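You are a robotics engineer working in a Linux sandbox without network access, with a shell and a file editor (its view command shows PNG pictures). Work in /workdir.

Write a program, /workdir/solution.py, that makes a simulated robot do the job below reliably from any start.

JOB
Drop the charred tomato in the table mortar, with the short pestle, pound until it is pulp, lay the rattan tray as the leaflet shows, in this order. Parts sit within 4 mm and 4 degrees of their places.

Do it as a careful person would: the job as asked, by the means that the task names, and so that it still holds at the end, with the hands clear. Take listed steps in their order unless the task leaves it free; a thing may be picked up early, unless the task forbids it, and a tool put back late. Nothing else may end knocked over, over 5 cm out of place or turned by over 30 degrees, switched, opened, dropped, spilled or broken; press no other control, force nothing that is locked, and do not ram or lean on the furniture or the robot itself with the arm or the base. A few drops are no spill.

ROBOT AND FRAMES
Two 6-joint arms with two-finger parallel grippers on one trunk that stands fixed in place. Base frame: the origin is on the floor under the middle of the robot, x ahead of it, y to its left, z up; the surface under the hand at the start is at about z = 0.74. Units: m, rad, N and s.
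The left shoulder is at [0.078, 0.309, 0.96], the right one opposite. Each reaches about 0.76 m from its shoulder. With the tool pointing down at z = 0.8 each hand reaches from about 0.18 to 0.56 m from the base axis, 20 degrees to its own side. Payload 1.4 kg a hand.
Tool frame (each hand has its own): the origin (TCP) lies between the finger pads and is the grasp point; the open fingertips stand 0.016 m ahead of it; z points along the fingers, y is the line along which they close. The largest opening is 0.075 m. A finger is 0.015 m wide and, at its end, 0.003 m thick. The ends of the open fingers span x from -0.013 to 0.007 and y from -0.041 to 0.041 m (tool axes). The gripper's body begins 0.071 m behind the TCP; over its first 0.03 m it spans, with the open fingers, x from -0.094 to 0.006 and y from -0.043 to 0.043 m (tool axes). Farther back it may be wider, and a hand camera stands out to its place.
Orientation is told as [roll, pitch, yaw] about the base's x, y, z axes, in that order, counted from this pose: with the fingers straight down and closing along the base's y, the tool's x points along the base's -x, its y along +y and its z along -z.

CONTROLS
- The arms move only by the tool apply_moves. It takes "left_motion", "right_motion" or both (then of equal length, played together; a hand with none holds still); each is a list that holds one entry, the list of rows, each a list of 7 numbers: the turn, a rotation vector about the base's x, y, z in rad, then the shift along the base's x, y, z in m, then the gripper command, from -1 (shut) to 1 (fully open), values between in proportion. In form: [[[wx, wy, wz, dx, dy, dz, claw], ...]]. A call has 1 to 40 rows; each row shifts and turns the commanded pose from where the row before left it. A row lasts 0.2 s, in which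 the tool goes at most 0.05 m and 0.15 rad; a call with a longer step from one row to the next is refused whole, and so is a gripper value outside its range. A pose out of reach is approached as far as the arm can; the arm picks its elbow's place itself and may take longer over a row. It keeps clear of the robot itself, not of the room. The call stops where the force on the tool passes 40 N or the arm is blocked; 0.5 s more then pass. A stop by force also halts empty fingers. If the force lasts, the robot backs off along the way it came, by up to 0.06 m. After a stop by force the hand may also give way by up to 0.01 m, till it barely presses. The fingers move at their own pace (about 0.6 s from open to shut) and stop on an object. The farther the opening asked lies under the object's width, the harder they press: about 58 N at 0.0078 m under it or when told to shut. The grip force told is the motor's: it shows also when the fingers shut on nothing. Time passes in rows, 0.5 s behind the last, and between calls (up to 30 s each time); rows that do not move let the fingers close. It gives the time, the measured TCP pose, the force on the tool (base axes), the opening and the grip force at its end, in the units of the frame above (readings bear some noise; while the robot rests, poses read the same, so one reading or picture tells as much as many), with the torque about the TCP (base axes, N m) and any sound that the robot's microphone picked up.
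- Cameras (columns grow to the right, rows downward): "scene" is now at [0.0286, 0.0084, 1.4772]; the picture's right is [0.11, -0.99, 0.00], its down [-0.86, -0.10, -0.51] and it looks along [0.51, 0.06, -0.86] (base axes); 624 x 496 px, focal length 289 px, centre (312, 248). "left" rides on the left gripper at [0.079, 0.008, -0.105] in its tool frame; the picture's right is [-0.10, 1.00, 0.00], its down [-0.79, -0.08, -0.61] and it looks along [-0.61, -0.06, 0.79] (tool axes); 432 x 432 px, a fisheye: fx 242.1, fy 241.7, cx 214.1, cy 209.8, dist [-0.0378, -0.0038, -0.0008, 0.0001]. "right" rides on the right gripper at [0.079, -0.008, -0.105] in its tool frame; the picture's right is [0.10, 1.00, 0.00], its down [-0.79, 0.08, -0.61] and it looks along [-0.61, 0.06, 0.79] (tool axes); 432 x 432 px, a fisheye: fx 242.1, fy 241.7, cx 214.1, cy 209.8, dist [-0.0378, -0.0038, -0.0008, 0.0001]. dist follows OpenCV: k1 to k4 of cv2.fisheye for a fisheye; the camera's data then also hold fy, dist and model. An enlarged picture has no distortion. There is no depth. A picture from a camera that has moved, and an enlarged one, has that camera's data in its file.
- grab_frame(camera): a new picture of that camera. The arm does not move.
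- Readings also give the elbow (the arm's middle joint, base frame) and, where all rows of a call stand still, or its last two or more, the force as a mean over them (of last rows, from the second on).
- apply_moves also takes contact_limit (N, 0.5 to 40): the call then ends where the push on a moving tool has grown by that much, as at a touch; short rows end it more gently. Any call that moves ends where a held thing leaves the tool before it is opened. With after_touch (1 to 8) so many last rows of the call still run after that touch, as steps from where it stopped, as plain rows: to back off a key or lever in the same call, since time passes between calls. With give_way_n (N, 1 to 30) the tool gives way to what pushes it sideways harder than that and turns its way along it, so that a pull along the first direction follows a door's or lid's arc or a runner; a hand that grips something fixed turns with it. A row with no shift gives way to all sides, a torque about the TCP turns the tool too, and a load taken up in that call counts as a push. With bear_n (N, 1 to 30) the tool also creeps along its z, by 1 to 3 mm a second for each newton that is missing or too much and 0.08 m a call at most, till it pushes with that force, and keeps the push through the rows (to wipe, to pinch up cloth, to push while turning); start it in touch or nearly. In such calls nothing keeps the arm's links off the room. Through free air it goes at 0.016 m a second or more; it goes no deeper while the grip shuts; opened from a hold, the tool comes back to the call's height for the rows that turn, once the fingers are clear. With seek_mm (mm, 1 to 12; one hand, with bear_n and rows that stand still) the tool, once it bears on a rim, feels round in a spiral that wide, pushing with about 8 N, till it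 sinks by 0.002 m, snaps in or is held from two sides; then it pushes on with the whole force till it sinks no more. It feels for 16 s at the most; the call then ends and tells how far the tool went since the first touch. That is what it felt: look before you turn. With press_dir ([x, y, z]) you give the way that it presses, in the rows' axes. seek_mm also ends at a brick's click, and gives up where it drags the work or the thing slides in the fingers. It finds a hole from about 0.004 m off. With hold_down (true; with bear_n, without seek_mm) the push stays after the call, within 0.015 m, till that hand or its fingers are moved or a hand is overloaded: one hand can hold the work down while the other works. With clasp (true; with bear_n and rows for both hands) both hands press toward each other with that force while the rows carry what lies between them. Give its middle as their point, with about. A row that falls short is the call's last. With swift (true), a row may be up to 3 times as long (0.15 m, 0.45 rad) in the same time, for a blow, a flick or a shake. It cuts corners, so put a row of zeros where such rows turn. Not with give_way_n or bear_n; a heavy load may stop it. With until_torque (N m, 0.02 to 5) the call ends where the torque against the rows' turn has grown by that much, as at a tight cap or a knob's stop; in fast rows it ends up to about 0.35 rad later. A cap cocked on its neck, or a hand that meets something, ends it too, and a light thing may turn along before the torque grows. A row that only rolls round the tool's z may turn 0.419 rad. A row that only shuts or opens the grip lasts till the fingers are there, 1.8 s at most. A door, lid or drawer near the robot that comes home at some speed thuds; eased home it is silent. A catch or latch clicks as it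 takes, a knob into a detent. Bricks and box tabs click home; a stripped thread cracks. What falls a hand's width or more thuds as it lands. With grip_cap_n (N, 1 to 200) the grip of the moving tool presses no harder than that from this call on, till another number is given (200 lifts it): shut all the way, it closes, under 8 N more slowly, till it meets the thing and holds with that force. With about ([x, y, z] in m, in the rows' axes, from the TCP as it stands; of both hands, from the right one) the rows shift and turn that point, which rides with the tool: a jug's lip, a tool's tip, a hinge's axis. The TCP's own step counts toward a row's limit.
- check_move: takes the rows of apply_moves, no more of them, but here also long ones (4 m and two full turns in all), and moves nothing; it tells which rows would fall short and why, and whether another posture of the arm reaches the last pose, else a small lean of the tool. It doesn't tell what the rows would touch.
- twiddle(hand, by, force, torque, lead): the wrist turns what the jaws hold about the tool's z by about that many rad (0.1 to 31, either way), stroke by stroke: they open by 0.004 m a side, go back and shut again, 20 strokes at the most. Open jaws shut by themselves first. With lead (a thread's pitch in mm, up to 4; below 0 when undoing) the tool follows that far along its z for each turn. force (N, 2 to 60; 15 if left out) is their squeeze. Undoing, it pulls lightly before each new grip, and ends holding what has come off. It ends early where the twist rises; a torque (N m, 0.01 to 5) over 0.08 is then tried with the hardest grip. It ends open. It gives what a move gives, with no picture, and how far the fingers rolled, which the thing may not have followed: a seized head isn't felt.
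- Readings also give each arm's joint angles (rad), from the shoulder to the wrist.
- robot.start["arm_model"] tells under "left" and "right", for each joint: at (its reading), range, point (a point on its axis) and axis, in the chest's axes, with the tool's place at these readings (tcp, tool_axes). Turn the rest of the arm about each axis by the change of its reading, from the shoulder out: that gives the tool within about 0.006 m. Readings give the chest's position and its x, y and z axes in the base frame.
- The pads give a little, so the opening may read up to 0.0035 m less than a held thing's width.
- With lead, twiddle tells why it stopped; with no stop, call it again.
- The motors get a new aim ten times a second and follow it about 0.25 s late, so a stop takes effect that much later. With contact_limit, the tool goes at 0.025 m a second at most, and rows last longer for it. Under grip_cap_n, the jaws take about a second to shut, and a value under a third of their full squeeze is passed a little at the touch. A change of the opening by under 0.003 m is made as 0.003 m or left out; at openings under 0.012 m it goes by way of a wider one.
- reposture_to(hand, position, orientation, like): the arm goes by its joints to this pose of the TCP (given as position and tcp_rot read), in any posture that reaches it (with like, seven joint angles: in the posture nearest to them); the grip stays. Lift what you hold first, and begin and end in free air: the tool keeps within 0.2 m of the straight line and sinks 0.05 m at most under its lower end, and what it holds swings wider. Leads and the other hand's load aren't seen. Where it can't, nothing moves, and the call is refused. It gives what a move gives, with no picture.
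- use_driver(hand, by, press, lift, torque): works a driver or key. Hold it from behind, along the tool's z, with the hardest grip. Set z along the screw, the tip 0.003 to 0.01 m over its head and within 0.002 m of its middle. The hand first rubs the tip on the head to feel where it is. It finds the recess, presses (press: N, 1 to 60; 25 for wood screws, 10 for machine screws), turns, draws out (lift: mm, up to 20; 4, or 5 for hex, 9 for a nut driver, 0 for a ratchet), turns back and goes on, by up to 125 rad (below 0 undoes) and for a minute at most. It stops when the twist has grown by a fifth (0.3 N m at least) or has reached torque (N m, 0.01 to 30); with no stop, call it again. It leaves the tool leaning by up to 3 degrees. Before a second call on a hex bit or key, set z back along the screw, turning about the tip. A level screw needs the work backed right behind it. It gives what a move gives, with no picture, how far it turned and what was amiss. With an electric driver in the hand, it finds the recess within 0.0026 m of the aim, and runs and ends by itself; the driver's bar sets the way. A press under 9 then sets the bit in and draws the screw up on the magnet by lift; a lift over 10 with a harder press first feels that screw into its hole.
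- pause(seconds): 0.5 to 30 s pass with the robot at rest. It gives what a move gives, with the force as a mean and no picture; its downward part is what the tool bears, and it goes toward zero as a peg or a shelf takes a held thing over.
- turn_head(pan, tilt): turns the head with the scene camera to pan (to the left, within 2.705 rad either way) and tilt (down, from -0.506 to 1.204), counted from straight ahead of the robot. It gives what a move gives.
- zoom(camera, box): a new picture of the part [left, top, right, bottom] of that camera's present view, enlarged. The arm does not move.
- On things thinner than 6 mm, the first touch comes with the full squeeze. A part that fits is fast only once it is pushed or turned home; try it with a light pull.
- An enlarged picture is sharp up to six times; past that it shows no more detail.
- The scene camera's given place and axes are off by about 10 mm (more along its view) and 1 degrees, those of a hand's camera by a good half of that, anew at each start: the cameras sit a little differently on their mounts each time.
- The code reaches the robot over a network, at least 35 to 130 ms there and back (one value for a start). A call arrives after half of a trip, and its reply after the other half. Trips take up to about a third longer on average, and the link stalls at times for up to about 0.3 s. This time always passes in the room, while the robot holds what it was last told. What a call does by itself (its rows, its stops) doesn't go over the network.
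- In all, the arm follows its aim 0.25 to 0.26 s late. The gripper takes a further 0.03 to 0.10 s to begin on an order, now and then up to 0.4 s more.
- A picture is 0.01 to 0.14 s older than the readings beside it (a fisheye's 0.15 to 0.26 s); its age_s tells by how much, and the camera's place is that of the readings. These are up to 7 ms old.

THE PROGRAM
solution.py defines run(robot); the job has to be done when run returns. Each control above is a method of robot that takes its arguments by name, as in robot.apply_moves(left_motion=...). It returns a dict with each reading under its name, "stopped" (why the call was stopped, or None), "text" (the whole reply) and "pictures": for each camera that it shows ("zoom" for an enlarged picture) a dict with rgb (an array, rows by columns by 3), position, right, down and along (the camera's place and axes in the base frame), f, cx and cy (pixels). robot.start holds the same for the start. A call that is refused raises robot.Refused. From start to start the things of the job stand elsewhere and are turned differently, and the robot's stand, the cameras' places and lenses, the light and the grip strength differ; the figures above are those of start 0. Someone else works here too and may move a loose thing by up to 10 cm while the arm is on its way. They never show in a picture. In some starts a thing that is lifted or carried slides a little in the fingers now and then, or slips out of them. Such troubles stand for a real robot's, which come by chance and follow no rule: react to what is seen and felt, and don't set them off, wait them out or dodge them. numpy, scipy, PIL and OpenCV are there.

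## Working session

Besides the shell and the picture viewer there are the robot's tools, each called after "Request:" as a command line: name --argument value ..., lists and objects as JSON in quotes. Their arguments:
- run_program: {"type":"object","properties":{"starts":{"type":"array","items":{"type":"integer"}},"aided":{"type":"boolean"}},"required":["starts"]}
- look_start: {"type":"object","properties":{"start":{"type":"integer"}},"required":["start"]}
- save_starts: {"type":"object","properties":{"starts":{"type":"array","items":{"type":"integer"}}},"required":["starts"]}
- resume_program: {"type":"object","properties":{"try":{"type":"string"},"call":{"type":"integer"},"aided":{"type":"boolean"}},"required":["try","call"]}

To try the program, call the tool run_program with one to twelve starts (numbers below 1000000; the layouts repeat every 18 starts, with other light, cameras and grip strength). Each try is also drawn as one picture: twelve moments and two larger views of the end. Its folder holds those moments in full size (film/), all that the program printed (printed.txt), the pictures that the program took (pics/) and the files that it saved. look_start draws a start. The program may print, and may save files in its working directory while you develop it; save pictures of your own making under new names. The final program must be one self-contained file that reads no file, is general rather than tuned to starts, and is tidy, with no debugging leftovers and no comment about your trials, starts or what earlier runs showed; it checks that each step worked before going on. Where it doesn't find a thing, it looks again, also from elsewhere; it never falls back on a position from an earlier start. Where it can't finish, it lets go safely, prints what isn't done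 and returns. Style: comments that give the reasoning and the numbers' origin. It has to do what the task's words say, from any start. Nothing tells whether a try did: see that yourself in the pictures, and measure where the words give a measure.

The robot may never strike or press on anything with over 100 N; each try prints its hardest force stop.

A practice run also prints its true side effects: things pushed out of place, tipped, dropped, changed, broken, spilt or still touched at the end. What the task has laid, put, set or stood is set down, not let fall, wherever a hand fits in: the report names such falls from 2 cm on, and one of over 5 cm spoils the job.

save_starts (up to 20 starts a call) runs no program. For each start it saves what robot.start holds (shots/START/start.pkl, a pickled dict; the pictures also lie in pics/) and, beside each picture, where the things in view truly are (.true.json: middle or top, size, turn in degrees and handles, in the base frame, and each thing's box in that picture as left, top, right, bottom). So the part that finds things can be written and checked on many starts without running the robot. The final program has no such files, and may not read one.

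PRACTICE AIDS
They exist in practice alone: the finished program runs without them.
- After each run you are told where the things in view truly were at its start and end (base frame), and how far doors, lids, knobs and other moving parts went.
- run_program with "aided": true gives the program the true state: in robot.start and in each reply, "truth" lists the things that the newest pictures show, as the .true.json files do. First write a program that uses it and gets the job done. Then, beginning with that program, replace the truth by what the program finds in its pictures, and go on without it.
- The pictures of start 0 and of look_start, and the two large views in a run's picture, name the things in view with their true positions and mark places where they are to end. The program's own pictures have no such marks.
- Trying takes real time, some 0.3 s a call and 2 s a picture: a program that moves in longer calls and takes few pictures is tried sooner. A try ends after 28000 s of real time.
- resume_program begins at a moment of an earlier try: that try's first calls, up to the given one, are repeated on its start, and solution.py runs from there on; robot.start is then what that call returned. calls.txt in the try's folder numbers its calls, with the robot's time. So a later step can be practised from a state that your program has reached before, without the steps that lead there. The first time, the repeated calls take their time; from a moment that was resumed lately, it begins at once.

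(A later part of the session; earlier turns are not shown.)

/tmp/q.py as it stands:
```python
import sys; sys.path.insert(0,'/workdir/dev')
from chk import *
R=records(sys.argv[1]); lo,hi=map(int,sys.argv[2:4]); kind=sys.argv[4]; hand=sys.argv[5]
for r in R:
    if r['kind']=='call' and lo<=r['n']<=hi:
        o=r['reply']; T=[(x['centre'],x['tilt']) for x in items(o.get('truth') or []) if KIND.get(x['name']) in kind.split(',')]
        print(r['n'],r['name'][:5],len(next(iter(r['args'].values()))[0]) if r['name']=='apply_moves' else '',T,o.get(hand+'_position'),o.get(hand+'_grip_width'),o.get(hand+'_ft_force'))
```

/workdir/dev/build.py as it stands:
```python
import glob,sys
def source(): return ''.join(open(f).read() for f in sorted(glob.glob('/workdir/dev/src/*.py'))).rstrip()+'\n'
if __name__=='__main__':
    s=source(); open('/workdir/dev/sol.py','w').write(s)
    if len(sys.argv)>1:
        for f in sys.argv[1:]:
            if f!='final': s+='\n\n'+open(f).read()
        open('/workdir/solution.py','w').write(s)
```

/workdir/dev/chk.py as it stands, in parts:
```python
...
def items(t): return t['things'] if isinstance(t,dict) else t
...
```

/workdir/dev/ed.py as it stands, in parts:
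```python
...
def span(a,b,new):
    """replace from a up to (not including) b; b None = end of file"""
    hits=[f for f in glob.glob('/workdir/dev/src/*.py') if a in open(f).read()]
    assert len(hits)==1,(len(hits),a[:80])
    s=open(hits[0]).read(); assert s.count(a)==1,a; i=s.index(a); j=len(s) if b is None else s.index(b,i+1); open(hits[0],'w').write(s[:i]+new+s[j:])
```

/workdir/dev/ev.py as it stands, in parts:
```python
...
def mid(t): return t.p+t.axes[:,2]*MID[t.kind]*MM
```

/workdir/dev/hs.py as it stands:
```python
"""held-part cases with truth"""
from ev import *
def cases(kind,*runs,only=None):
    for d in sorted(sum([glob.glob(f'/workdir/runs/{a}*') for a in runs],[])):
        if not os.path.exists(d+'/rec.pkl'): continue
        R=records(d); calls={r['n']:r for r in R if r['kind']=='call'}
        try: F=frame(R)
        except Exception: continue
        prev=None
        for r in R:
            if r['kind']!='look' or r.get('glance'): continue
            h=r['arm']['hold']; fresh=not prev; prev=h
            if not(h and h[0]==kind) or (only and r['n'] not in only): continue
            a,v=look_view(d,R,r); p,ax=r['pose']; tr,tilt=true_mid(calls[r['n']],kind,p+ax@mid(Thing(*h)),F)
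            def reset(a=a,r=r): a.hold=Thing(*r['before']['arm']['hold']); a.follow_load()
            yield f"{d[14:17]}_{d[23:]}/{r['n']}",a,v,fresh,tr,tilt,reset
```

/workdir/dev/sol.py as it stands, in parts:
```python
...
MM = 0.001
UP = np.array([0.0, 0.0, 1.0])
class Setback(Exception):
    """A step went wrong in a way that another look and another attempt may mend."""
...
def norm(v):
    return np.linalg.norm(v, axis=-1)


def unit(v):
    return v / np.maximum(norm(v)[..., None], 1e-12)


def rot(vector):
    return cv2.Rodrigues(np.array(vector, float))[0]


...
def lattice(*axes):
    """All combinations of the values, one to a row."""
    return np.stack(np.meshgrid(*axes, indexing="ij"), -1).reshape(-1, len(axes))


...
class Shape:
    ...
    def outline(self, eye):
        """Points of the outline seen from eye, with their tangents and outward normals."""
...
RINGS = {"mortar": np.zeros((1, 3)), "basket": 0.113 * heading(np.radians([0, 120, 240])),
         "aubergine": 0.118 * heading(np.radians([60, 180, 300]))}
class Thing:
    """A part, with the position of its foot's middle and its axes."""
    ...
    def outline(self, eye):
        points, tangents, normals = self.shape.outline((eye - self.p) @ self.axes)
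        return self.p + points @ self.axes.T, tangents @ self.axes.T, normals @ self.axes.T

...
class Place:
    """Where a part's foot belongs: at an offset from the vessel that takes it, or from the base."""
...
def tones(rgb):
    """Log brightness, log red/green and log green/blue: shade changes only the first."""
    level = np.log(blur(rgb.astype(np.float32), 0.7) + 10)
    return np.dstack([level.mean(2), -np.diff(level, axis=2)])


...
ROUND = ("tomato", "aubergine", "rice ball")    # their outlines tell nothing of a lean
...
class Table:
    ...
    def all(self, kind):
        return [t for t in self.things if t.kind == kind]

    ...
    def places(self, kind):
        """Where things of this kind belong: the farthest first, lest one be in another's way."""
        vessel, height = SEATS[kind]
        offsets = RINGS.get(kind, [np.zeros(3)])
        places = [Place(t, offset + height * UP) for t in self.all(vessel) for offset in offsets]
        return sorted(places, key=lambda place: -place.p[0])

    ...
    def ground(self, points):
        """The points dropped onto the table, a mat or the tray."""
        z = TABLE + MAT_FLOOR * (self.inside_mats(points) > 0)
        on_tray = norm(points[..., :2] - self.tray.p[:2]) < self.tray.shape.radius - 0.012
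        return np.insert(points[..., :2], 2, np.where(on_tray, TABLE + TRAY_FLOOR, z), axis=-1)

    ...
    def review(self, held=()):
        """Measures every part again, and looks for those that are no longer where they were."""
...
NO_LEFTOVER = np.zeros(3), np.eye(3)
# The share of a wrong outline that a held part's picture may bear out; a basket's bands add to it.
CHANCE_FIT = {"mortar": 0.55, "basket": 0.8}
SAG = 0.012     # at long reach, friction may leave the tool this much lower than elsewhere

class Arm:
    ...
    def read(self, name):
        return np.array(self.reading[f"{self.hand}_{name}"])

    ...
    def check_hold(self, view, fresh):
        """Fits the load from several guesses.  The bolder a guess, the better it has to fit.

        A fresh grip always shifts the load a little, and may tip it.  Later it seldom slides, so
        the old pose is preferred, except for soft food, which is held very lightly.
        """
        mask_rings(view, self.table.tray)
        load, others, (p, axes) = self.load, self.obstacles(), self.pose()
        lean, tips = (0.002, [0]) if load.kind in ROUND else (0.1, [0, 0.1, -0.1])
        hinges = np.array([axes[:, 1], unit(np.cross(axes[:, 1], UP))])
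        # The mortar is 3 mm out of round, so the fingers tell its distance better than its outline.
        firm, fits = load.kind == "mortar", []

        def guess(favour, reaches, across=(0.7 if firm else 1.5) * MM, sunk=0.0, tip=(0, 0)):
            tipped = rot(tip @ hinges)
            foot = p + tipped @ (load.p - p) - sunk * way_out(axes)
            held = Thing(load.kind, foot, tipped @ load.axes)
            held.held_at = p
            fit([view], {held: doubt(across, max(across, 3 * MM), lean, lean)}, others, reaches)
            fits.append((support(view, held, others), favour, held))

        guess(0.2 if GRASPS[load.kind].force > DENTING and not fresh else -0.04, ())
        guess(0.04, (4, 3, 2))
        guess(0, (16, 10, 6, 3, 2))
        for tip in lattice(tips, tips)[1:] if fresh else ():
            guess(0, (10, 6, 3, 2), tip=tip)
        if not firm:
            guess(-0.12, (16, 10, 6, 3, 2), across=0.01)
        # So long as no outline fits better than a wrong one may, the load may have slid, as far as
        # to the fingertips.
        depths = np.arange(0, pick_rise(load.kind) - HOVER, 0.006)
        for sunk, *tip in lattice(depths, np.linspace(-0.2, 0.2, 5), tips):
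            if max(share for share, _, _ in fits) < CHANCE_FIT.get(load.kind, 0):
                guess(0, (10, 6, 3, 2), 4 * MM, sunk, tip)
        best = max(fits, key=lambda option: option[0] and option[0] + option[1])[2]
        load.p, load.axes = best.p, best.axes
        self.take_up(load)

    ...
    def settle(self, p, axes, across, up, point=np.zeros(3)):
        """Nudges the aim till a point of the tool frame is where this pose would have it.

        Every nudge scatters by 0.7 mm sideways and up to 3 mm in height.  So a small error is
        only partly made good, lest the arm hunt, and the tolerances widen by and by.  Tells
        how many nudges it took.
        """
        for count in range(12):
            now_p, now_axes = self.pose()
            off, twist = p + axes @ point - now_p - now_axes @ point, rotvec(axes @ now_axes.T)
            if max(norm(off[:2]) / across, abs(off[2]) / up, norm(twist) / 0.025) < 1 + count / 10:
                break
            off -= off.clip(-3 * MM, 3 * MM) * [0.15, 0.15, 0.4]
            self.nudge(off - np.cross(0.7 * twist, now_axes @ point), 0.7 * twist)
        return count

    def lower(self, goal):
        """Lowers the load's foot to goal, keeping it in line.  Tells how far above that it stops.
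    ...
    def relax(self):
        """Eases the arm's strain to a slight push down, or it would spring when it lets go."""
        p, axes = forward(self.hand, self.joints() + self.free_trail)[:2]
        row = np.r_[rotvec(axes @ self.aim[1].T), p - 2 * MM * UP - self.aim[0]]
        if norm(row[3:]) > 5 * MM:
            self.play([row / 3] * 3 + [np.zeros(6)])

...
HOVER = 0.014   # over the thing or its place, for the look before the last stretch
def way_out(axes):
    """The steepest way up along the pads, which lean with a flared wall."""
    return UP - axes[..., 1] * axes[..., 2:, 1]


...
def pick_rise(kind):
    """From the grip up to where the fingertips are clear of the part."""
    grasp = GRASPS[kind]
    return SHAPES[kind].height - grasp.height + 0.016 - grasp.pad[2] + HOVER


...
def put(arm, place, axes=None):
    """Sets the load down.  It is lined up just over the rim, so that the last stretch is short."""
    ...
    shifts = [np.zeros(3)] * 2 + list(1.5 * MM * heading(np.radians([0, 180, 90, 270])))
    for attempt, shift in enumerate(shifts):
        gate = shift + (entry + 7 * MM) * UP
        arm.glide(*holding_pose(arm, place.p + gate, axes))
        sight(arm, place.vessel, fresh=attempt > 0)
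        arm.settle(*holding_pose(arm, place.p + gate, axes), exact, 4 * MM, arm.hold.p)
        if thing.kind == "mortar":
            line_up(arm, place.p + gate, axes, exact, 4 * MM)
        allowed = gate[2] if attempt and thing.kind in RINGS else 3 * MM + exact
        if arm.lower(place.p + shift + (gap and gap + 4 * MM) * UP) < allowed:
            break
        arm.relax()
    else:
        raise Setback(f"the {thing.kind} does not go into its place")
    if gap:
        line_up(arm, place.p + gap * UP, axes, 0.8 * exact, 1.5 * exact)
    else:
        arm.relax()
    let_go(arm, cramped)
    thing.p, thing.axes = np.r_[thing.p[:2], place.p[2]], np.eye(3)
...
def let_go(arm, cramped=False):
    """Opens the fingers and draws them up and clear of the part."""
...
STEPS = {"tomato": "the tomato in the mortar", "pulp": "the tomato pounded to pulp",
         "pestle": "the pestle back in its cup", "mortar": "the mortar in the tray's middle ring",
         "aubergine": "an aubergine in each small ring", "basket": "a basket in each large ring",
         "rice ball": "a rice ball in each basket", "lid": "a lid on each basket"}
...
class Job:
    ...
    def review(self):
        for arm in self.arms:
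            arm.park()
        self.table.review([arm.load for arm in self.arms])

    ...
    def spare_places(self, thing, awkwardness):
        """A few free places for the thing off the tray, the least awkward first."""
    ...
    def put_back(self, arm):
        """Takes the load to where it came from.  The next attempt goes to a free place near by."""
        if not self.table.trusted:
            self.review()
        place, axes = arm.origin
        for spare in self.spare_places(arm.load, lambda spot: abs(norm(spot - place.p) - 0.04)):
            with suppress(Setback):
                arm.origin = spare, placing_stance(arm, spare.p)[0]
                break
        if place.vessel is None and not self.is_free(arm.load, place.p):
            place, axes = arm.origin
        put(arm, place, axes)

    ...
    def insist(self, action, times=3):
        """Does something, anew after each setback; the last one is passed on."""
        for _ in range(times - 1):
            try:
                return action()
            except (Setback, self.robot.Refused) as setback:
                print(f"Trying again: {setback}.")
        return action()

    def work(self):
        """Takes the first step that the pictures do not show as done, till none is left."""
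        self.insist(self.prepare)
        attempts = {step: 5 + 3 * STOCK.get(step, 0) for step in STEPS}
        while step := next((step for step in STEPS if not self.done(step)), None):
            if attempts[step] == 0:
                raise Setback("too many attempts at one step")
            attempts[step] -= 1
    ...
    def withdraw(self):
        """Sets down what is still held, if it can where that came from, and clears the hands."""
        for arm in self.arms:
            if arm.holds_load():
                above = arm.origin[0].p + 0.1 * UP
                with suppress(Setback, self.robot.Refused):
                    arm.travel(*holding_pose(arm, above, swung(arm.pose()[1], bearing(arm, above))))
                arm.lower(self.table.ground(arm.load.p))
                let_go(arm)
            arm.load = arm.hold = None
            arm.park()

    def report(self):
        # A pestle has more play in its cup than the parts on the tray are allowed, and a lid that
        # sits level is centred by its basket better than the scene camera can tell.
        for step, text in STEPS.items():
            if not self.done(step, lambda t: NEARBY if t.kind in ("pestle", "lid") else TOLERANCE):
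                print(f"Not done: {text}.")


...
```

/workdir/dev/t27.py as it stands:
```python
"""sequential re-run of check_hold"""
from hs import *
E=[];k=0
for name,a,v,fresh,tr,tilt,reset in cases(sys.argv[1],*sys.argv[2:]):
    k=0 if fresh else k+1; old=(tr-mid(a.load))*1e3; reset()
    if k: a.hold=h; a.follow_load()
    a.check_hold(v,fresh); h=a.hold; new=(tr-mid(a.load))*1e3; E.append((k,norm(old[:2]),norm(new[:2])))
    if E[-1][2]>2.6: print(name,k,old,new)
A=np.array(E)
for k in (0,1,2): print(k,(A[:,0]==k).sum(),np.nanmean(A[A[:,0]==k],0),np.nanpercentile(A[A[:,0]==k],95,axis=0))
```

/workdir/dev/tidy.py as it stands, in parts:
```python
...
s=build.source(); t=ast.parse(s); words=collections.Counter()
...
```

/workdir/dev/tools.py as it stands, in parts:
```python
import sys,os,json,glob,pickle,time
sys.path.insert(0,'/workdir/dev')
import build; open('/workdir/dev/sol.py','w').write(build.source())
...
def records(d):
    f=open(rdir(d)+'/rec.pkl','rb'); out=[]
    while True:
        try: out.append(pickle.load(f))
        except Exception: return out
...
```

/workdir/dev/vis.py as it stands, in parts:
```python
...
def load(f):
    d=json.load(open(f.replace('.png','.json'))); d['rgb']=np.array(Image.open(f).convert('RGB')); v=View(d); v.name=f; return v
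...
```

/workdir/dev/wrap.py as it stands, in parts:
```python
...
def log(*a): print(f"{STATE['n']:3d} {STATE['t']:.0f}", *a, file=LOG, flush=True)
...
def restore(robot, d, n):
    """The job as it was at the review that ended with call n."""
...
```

```bash
cd /workdir/dev && cat > /tmp/e.py <<'E'
import sys; sys.path.insert(0,"/workdir/dev"); from ed import *
span('''# The share of a wrong outline that a held''','''SAG = 0.012 ''','''# How a part may lie in the fingers: its spread across them, that of its lean, and the share of a
# wrong outline that the picture may bear out.  The mortar is 3 mm out of round and the pestle is
# seen nearly end-on, so for these two the fingers tell more than the outline does.
HOLDS = {"mortar": (0.7 * MM, 0.1, 0.75), "pestle": (1.5 * MM, 0.02, 0.95),
         "basket": (1.5 * MM, 0.1, 0.8), "lid": (1.5 * MM, 0.1, 0.5),
         **dict.fromkeys(ROUND, (1.5 * MM, 0.002, 0))}
''')
span('''        lean, tips = (0.002, [0]) if load.kind in ROUND''','''            tipped = rot(tip @ hinges)''','''        spread, lean, chance = HOLDS[load.kind]
        tips, far_tips = ([0, 0.1, -0.1], np.linspace(-0.2, 0.2, 5)) if lean > 0.05 else ([0], [0])
        hinges = np.array([axes[:, 1], unit(np.cross(axes[:, 1], UP))])
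        fits = []

        def guess(favour, reaches, across=spread, sunk=0.0, tip=(0, 0)):
''')
span('''        if not firm:''','''        best = max(fits''','''        if load.kind not in ("mortar", "pestle"):
            guess(-0.12, (16, 10, 6, 3, 2), across=0.01)
        # So long as no outline fits better than a wrong one may, the load may have slid, as far as
        # to the fingertips.
        for sunk, *tip in lattice(np.arange(0, pick_rise(load.kind) - HOVER, 0.006), far_tips, tips):
            if max(share for share, _, _ in fits) < chance:
                guess(-0.04, (10, 6, 3, 2), 2.7 * spread, sunk, tip)
''')
sub('''        allowed = gate[2] if attempt and thing.kind in RINGS else 3 * MM + exact
''','''        allowed = gate[2] if attempt and thing.kind in RINGS else 3 * MM + exact
        if thing.kind == "pestle":  # halfway down its cup it has only slid in the fingers
            allowed = entry / 2
''')
E
python /tmp/e.py; grep -n "^ROUND" src/*.py; python tidy.py
cat > m10.py <<'E'
"""sequential check_hold on cached cases with a simulated slide before look 1: m10.py kind slides"""
from hs import *
kind=sys.argv[1]; C=pickle.load(open(f'/tmp/{kind}.pkl','rb')); sol.mask_rings=lambda *a:None
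C=[c for c in C if c['name'][:3] in os.environ.get('RUNS',c['name'])]
class A(Arm):
    def __init__(s,c): s.c=c; s.table=s; s.tray=None
    def obstacles(s): return [Thing(*o) for o in s.c['others']]
    def pose(s): return s.c['pose']
for c in C: v=c['v']; v.tones=tones(v.rgb)-v.tones; v.rgb=v.rgb.astype(np.float32)
for sl in map(float,sys.argv[2:]):
    E=[]; t0=time.time()
    for c in C:
        p,ax=c['pose']; j=0 if c['fresh'] else j+1
        if not j: h=c['hold']
        a=A(c); a.load=t=Thing(kind,p+ax@h[0]+(j==1)*sl*MM*way_out(ax),ax@h[1]); a.check_hold(c['v'],c['fresh']); h=a.hold.p,a.hold.axes
        e=(c['tr']-mid(t))*1e3; E.append((j,norm(e[:2]),abs(e[2]),abs(np.degrees(t.lean)-c['tilt'])))
        if j==2 and norm(e)>6.5: print('  ',c['name'],e.round(0))
    B=np.array(E); B=B[B[:,0]==2]; print(kind,sl,len(B),*[np.nanpercentile(B[:,i],[50,90,100]).round(1) for i in (1,2,3)],'%.1fs'%((time.time()-t0)/len(C)),flush=True)
E
(RUNS=022,023,024 OMP_NUM_THREADS=1 timeout 570 python m10.py mortar 0 12 > /tmp/ma.txt & sleep 2; OMP_NUM_THREADS=1 python m10.py pestle 0 12 25 > /tmp/mb.txt;  OMP_NUM_THREADS=1 python m10.py lid 0 10 >> /tmp/mb.txt; wait); cat /tmp/ma.txt /tmp/mb.txt
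```

```text
src/50_table.py:8:ROUND = ("tomato", "aubergine", "rice ball")    # their outlines tell nothing of a lean
Counter({101: 1})
   024_51/126 [-1.  3.  6.]
mortar 0.0 48 [1.1 3.2 4.2] [1.  1.4 6. ] [0.5 1.1 4.4] 1.2s
   022_55/129 [  7.   4. -10.]
mortar 12.0 48 [2.  4.1 7.9] [ 0.7  1.5 10.1] [ 0.7  1.5 11.9] 1.3s
pestle 0.0 34 [0.7 1.2 1.3] [0.4 0.9 1.2] [0.2 0.8 1.2] 0.2s
   022_49/78 [ 2.  1. -8.]
   022_68/76 [ 2.  1. -7.]
   023_57/80 [-1.  0. -7.]
   024_52/78 [-2. -0.  8.]
   024_57/77 [ 2.  1. -7.]
   024_66/77 [ 1.  0. -7.]
pestle 12.0 34 [1.  2.  2.4] [3.1 7.3 7.8] [0.5 1.4 3.9] 0.1s
   022_46/78 [ 2.  0. -8.]
   023_59/76 [ 0.  0. -7.]
   023_74/76 [ 1.  2. -9.]
   024_50/79 [ 2.  1. -7.]
   024_52/78 [-2. -0.  8.]
   024_57/77 [ 2.  2. -7.]
   024_74/77 [ 2.  2. -7.]
pestle 25.0 34 [1.  2.2 2.8] [0.7 6.9 8.8] [0.4 1.5 2. ] 0.1s
lid 0.0 37 [0.9 2.  3.9] [1.4 2.3 3.1] [0.9 1.8 2.7] 0.2s
   023_1001/482 [ -1.   0. -13.]
   023_1002/478 [-0. -1. -9.]
   023_64/431 [-4.  6. -3.]
lid 10.0 37 [0.8 3.1 7.3] [ 1.7  3.3 12.8] [ 1.5  7.3 11. ] 0.2s
```

```bash
cd /workdir/dev && cat > /tmp/e.py <<'E'
import sys; sys.path.insert(0,"/workdir/dev"); from ed import *
sub('''"lid": (1.5 * MM, 0.1, 0.5),''','''"lid": (1.5 * MM, 0.1, 0),''')
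sub('''        for sunk, *tip in lattice(np.arange(0, pick_rise(load.kind) - HOVER, 0.006), far_tips, tips):
''','''        depths = np.arange(0, pick_rise(load.kind) - HOVER, 0.006)
        for sunk, *tip in lattice(depths, far_tips, tips):
''')
span('''# How a part may lie in the fingers''','''HOLDS = ''','''# How a part may lie in the fingers: its spread across them, that of its lean, and, if it can slide
# far, the share of a wrong outline that the picture may bear out.  The mortar is 3 mm out of round
# and the pestle is seen nearly end-on, so for these two the fingers tell more than the outline.
''')
E
python /tmp/e.py; cat > m11.py <<'E'
from tools import *
from collections import defaultdict
S=defaultdict(list)
for d in sorted(sum([glob.glob(f'/workdir/runs/{a}*') for a in sys.argv[1:]],[])):
    R=records(d); calls={r['n']:r for r in R if r['kind']=='call'}; kind=None
    for l in open(d+'/log.txt'):
        w=l.split()
        if 'PICK' in l: hand,kind,held=w[3],w[4],''
        if 'PUT' in l or 'held' in l: held='held'
        if len(w)>3 and w[2]=='settle' and int(w[3]):
            n=int(w[0]); k0=n-int(w[3]); b=k0
            while hand+'_position' not in calls[b]['reply']: b-=1
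            p0=np.array(calls[b]['reply'][hand+'_position']); c=np.zeros(3); m=[]
            for k in range(k0+1,n+1): c+=np.sum(calls[k]['args'][hand+'_motion'][0],0)[3:6]; m.append((c-(calls[k]['reply'][hand+'_position']-p0))*1e3)
            m=np.array(m); S[kind,held].append((-m[:,2].min(),norm(m[:,:2]).max(),f'{d[14:17]}_{d[23:]}/{n}'))
for k,v in S.items(): print(k,len(v),'down',[(round(a),n) for a,b,n in sorted(v)[::-1][:4]],'side',[(round(b),n) for a,b,n in sorted(v,key=lambda x:-x[1])[:2]])
E
python m11.py 018 021 022 023 024
```

```text
Traceback (most recent call last):
  File "/workdir/dev/m11.py", line 5, in <module>
    R=records(d); calls={r['n']:r for r in R if r['kind']=='call'}; kind=None
  File "/workdir/dev/tools.py", line 26, in records
    f=open(rdir(d)+'/rec.pkl','rb'); out=[]
FileNotFoundError: [Errno 2] No such file or directory: '/workdir/runs/018_start100/rec.pkl'
```

```bash
cd /workdir/dev && python m11.py 016 021 022 023 024
```

```text
('tomato', '') 52 down [(3, '023_58/30'), (1, '023_57/33'), (1, '024_57/31'), (1, '016_28/39')] side [(5, '022_55/37'), (4, '022_52/38')]
('pestle', 'held') 318 down [(4, '021_50/80'), (4, '024_66/82'), (4, '023_86/83'), (4, '021_101/85')] side [(2, '021_101/107'), (2, '021_50/80')]
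('mortar', '') 79 down [(3, '021_50/120'), (3, '023_1002/125'), (2, '022_66/120'), (1, '016_25/141')] side [(4, '021_101/131'), (4, '023_1002/125')]
('mortar', 'held') 99 down [(87, '024_59/135'), (22, '024_56/177'), (21, '024_59/160'), (15, '024_56/195')] side [(67, '024_59/135'), (50, '024_59/160')]
('aubergine', '') 174 down [(3, '023_57/177'), (2, '023_57/226'), (2, '022_84/186'), (1, '016_44/137')] side [(5, '023_86/149'), (4, '022_46/146')]
('aubergine', 'held') 251 down [(7, '021_50/231'), (4, '022_68/176'), (4, '021_101/168'), (3, '022_84/171')] side [(4, '016_44/247'), (4, '022_51/222')]
('basket', '') 156 down [(3, '023_1001/240'), (3, '023_61/250'), (2, '023_58/242'), (2, '023_61/272')] side [(5, '021_101/294'), (5, '022_55/257')]
('basket', 'held') 78 down [(9, '022_65/303'), (7, '022_72/256'), (6, '021_101/304'), (6, '023_90/360')] side [(3, '021_101/246'), (3, '021_101/304')]
('rice', '') 163 down [(2, '021_50/398'), (1, '022_66/376'), (1, '022_52/345'), (1, '021_101/373')] side [(4, '022_84/553'), (4, '016_41/374')]
('rice', 'held') 317 down [(10, '022_83/339'), (8, '023_86/404'), (7, '021_102/515'), (7, '016_44/344')] side [(4, '022_66/412'), (3, '016_44/344')]
('lid', '') 111 down [(2, '023_57/418'), (2, '023_74/463'), (2, '022_55/426'), (1, '016_34/458')] side [(7, '016_44/440'), (5, '021_54/514')]
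('lid', 'held') 79 down [(7, '021_45/425'), (6, '022_52/474'), (4, '022_51/422'), (4, '021_54/523')] side [(3, '022_46/436'), (2, '023_1002/532')]
('pestle', '') 43 down [(0, '024_61/69'), (0, '023_74/62'), (0, '024_50/61'), (-1, '024_59/62')] side [(4, '021_102/74'), (3, '021_101/69')]
('tomato', 'held') 1 down [(-1, '023_57/43')] side [(1, '023_57/43')]
```

```bash
cd /workdir/dev && cat > /tmp/e.py <<'E'
import sys; sys.path.insert(0,"/workdir/dev"); from ed import *
sub('''        only partly made good, lest the arm hunt, and the tolerances widen by and by.  Tells
        how many nudges it took.
        """
        for count in range(12):
''','''        only partly made good, lest the arm hunt, and the tolerances widen by and by.  Friction
        swallows up to 10 mm of the nudges; more means a touch.  Tells how many nudges it took.
        """
        lag = self.aim[0] - self.read("position")
        for count in range(12):
            if norm(self.aim[0] - self.read("position") - lag) > 16 * MM:
                raise Setback(f"something holds the {self.hand} hand up")
''')
sub('''        """Takes the load to where it came from.  The next attempt goes to a free place near by."""
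        if not self.table.trusted:
            self.review()
        place, axes = arm.origin
        for spare in self.spare_places(arm.load, lambda spot: abs(norm(spot - place.p) - 0.04)):
''','''        """Takes the load to where it came from.

        The next attempt goes to a free place near by, if the load can stand by itself.
        """
        if not self.table.trusted:
            self.review()
        place, axes = arm.origin
        spares = self.spare_places(arm.load, lambda spot: abs(norm(spot - place.p) - 0.04))
        for spare in spares if arm.load.kind != "pestle" else ():
''')
sub('''                print(f"Trying again: {setback}.")
                self.insist(self.recover)

    def withdraw(self):
        """Sets down what is still held, if it can where that came from, and clears the hands."""
''','''                print(f"Trying again: {setback}.")
                try:
                    self.insist(self.recover, times=2)
                except (Setback, self.robot.Refused):
                    self.insist(self.withdraw)
                    self.insist(self.recover)

    def withdraw(self):
        """Sets down by touch what is still held, where it came from if it can, and parks."""
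''')
sub('''                arm.lower(self.table.ground(arm.load.p))
                let_go(arm)
''','''                arm.lower(self.table.ground(arm.load.p))
                arm.relax()
                let_go(arm)
''')
E
python /tmp/e.py; python tidy.py; OMP_NUM_THREADS=1 python t27.py basket 019 021 022 | tail -12
cat > x7.py <<'E'
def experiment(robot):
    R = records(RUN); r = [r for r in R if r['kind'] == 'look' and r['n'] == LOOK][0]
    n = max(x['n'] for x in R if x['kind'] == 'review' and x['n'] < LOOK); start = robot.start
    j = restore(robot, RUN, n); T = j.table
    for t, x in zip(T.things, r['before']['table']['things']): t.p, t.axes = x[1:]
    st = r['before']['arm']; a = [a for a in j.arms if a.hand == st['hand']][0]; a.__dict__.update(st); a.hold = Thing(*st['hold']); a.load = T.things[st['load']]
    first = [x for x in R if x['kind'] == 'look' and n < x['n'] < LOOK and x['arm']['hold'] is None][-1]
    a.origin = Place(None, first['table']['things'][st['load']][1]), first['pose'][1]
    for k in ('aubergine', 'basket', 'rice ball', 'lid'): STEPS.pop(k, None)
    j.prepare = lambda: None; lay = j.lay
    def once(kind):
        j.lay = lay; a.travel = lambda *x: a.__dict__.pop('travel'); place = T.places('mortar')[0]; put(a, place, a.pose()[1]); j.review(); log('DONE', (T.all('mortar')[0].p - place.p) * 1e3)
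    j.lay = once; j.work(); j.withdraw(); j.report()
RUN, LOOK = '/workdir/runs/024_start59', 121
E
python build.py x7.py wrap.py; grep -n "^12[01]\b" ../runs/024_start59/calls.txt | cut -c1-100
```

```text
Counter()
0 84 [0.   0.82 0.77] [0.   1.66 1.52]
1 84 [1.   0.76 0.69] [1.   1.29 1.23]
2 84 [2.   0.8  0.72] [2.   1.55 1.33]
120:120 191.8 s apply_moves
121:121 191.8 s grab_frame
```

Request:
resume_program --try "024_start59" --call 120 --aided true

```text
start 59: the program ran to its end; ended at 282 s after 59 calls; force stops 0; side effects: none; picture: runs/025_start59/film.png
truly, at the start (base frame, m): charred tomato middle [0.496, -0.269, 0.761], turned -66.0 degrees; table mortar middle [0.353, -0.235, 0.786], turned -86.0 degrees; short pestle middle [0.48, -0.187, 0.815], turned -86.0 degrees; rattan tray middle [0.477, 0.05, 0.783], turned -90.0 degrees; rice basket middle [0.349, 0.383, 0.779], turned -105.0 degrees; sticky rice ball middle [0.334, -0.372, 0.767], turned -86.0 degrees; basket lid middle [0.38, 0.499, 0.771], turned -105.0 degrees; round aubergine middle [0.586, -0.353, 0.762], turned -86.0 degrees; rice basket middle [0.457, 0.354, 0.779], turned -105.0 degrees; sticky rice ball middle [0.418, -0.366, 0.767], turned -86.0 degrees; basket lid middle [0.488, 0.47, 0.771], turned -105.0 degrees; round aubergine middle [0.58, -0.278, 0.762], turned -86.0 degrees; rice basket middle [0.565, 0.325, 0.779], turned -105.0 degrees; sticky rice ball middle [0.503, -0.359, 0.767], turned -86.0 degrees; basket lid middle [0.596, 0.441, 0.771], turned -105.0 degrees; round aubergine middle [0.574, -0.203, 0.762], turned -86.0 degrees
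truly, at the end (base frame, m): charred tomato middle [-15.854, 11.744, -99.984], turned -81.0 degrees; table mortar middle [0.356, -0.235, 0.786], turned -91.0 degrees; short pestle middle [0.478, -0.187, 0.815], turned -86.0 degrees; rattan tray middle [0.477, 0.051, 0.783], turned -90.0 degrees; rice basket middle [0.349, 0.383, 0.779], turned -105.0 degrees; sticky rice ball middle [0.334, -0.372, 0.767], turned -86.0 degrees; basket lid middle [0.38, 0.499, 0.771], turned -105.0 degrees; round aubergine middle [0.586, -0.353, 0.762], turned -86.0 degrees; rice basket middle [0.457, 0.354, 0.779], turned -105.0 degrees; sticky rice ball middle [0.418, -0.366, 0.767], turned -86.0 degrees; basket lid middle [0.488, 0.47, 0.771], turned -105.0 degrees; round aubergine middle [0.58, -0.278, 0.762], turned -86.0 degrees; rice basket middle [0.565, 0.325, 0.779], turned -105.0 degrees; sticky rice ball middle [0.503, -0.359, 0.767], turned -86.0 degrees; basket lid middle [0.596, 0.441, 0.771], turned -105.0 degrees; round aubergine middle [0.574, -0.203, 0.762], turned -86.0 degrees
Trying again: the right arm has no clear way.
                            ^^^^^^^^^^^^^
AttributeError: 'NoneType' object has no attribute 'kind'
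```

```bash
cd /workdir/dev && grep -v gripped ../runs/025_start59/log.txt | cut -c1-170 | head -60; python /tmp/q.py ../runs/025_start59 1 22 mortar right | grep -v None
```

```text
  0 0 PICK right pestle [ 484.7 -192.1  745. ] tilt 42
  0 0 SETBACK the right arm has no clear way
  5 202 review
  5 202  PUT [ 357.6 -241.7  745. ]
  7 206   look [ 0.2 -1.2  0.4] [-0.  -0.  -0.2] held [20.1 -3.  18.7] [ 1.5  7.2 -3.1] lean 9.1
  9 212   look [-0.5  1.3 -0.4] [-0.   0.1  0.3] held [-0.  0. -0.] [0. 0. 0.] lean 2.0
 11 214   settle 2 [-9.7 -1.3 -9.7] [-0.4 -0.1 -1.3] ang 0.5
 12 214   settle 0 [-0.3 -0.1 -1.3] [-0.3 -0.1 -1.3] ang 0.5
 16 219   lower 4 [2.6 0.3 1. ] F [-0.1  0.3 -0.9]
 17 221   release off [ 2.1 -0.4  0.4] lean 0.4 F [ 1.3 -0.4  0.1]
 23 227 review
 23 227 PICK right pestle [ 484.7 -192.1  745. ] tilt 12
 25 233   look [ 0.  -0.5  0.3] [-0.1 -0.2 -0.1]
 25 233   sight pestle [-0.5  0.4  0. ]
 25 233   settle 0 [ 1.3 -1.4 11.2] [ 1.3 -1.4 11.2] ang 0.7
 27 236   look [-0.1  0.5 -0.2] [ 0.   0.1 -0. ]
 27 236   settle 0 [-0.1 -0.3  0.3] [-0.1 -0.3  0.3] ang 0.5
 30 242   look [-0.2  0.2 -0.5] [ 0.  -0.   0.1] held [-1.2 -1.4  0.2] [ 0.6 -0.3 -0.1] lean 1.0
 32 246   look [ 0.   1.3 -0.5] [-0.  -0.   0.2] held [-0. -0.  0.] [0. 0. 0.] lean 0.6
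 32 246   sight mortar [-0.3  0.4  0. ]
 33 249   settle 0 [-0.7  0.9  2.3] [-0.7  0.9  2.3] ang 0.4
 34 250   blow [-1.1  0.9 38. ] [-0.7  0.7 -0.6]
 35 251   settle 0 [-2.5  0.3 -2. ] [-2.5  0.3 -2. ] ang 0.8
 36 252   blow [ 0.5  1.1 26.3] [ 0.9 -0.1  0.2]
 37 253   settle 0 [-2.5  0.3 -2.1] [-2.5  0.3 -2.1] ang 0.8
 38 254   blow [ 1.2  1.  20.5] [-0.3 -0.1 -0.4]
 39 256  PUT [ 484.  -193.4  745. ]
 41 260   look [-0.1 -0.4 -0.3] [-0.1 -0.1 -0. ] held [-0. -0. -0.] [0. 0. 0.] lean 0.6
 41 260   sight cup [0.3 0.5 0. ]
 43 263   look [0.2 0.5 0.1] [0. 0. 0.] held [-0.  0. -0.] [0. 0. 0.] lean 0.0
 43 263   sight cup [-0.  0.  0.]
 43 263   settle 0 [-0.7  0.1  0.1] [-0.7  0.1  0.1] ang 0.1
 52 273   lower 9 [-0.1 -0.3 -0.6] F [-0.4  0.3  0.9]
 52 273   release off [-0.1 -0.3 -0.6] lean 0.8 F [-0.4  0.3  0.9]
 58 280 review pestle [-1.4 -0.5 -0. ]
 59 280 redness 87
 59 280  PUT [480.1  44.7 808.5]
 59 280 Traceback (most recent call last):
  File "solution.py", line 2132, in run
    try: G.get('experiment', _run)(Spy(robot))
         ~~~~~~~~~~~~~~~~~~~~~~~~~^^^^^^^^^^^^
  File "solution.py", line 2018, in experiment
    j.lay = once; j.work(); j.withdraw(); j.report()
                  ~~~~~~^^
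  File "solution.py", line 1965, in work
    self.make_pulp() if step == "pulp" else self.lay(step)
                                            ~~~~~~~~^^^^^^
  File "solution.py", line 2017, in once
    j.lay = lay; a.travel = lambda *x: a.__dict__.pop('travel'); place = T.places('mortar')[0]; put(a, place, a.pose()[1]); j.review(); log('DONE', (T.all('mortar')[0].p 
                                                                                                ~~~^^^^^^^^^^^^^^^^^^^^^^^
  File "solution.py", line 2045, in <lambda>
    w = lambda *a, **k: fn(orig, *a, **k)
                        ~~^^^^^^^^^^^^^^^
  File "solution.py", line 2081, in _
    def _(orig, a, place, *x): STATE['place'] = place; log(' PUT', place.p * 1e3); return orig(a, place, *x)
                                                                                          ~~~~^^^^^^^^^^^^^^
  File "solution.py", line 1632, in put
    thing, entry, gap = arm.load, GRASPS[arm.load.kind].entry, 0
                                         ^^^^^^^^^^^^^
AttributeError: 'NoneType' object has no attribute 'kind'
1 apply 8 [([0.466, 0.039, 0.857], 13)] [0.4965, 0.0017, 0.9073] 0.0085 [0.0, 0.3, 0.3]
2 apply 26 [([0.25, -0.408, 0.92], 15)] [0.2419, -0.4534, 0.9695] 0.0085 [-1.1, 0.9, -5.6]
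6 apply 11 [([0.341, -0.24, 0.792], 9)] [0.3554, -0.285, 0.8408] 0.0083 [-1.8, -1.1, -0.9]
8 apply 4 [([0.345, -0.235, 0.791], 2)] [0.3558, -0.2856, 0.8369] 0.0083 [0.7, 0.3, -4.6]
10 apply 2 [([0.35, -0.235, 0.796], 1)] [0.3603, -0.2857, 0.8416] 0.0083 [0.5, -0.2, -5.4]
11 apply 2 [([0.354, -0.235, 0.799], 1)] [0.3634, -0.2858, 0.8446] 0.0083 [-0.2, -0.1, -4.7]
13 apply 2 [([0.358, -0.236, 0.799], 1)] [0.3672, -0.2863, 0.8443] 0.0083 [0.0, 1.0, -3.4]
14 apply 2 [([0.356, -0.236, 0.791], 0)] [0.3652, -0.2864, 0.8369] 0.0083 [0.7, -0.1, -4.1]
15 apply 2 [([0.355, -0.235, 0.787], 1)] [0.3642, -0.2861, 0.8327] 0.0083 [-0.1, 0.3, -4.1]
16 apply 2 [([0.356, -0.235, 0.787], 0)] [0.3646, -0.2854, 0.832] 0.0083 [-0.1, 0.3, -0.9]
17 apply 4 [([0.356, -0.235, 0.787], 0)] [0.3639, -0.2863, 0.8313] 0.0083 [1.3, -0.4, 0.1]
18 apply 4 [([0.356, -0.235, 0.786], 0)] [0.3638, -0.2859, 0.8313] 0.0283 [0.6, 1.0, 0.4]
19 apply 6 [([0.356, -0.235, 0.786], 0)] [0.367, -0.296, 0.8714] 0.0283 [0.1, -0.3, 0.0]
20 apply 11 [([0.356, -0.235, 0.786], 0)] [0.2493, -0.4501, 1.0278] 0.0283 [-0.5, 0.5, 0.0]
```

```bash
cd /workdir/dev && python tidy.py && python build.py final && OMP_NUM_THREADS=1 python smoke.py 2 | tail -2; cp -r src src_v10; wc -l ../solution.py; grep -n -i -E "truth|open\(|pickle|debug|trial|start [0-9]|runs? " ../solution.py | cut -c1-140; md5sum ../solution.py
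```

```text
Counter()
smoke end 251 calls 506 s; real 61
2003 ../solution.py
905:    """How far the points lie inside a convex polygon whose corners run anticlockwise."""
1230:        """Runs rows of (turn, shift) at the present opening.  Rows that are too long are split."""
c73535ca0832d11c4e664efc26770223  ../solution.py
```

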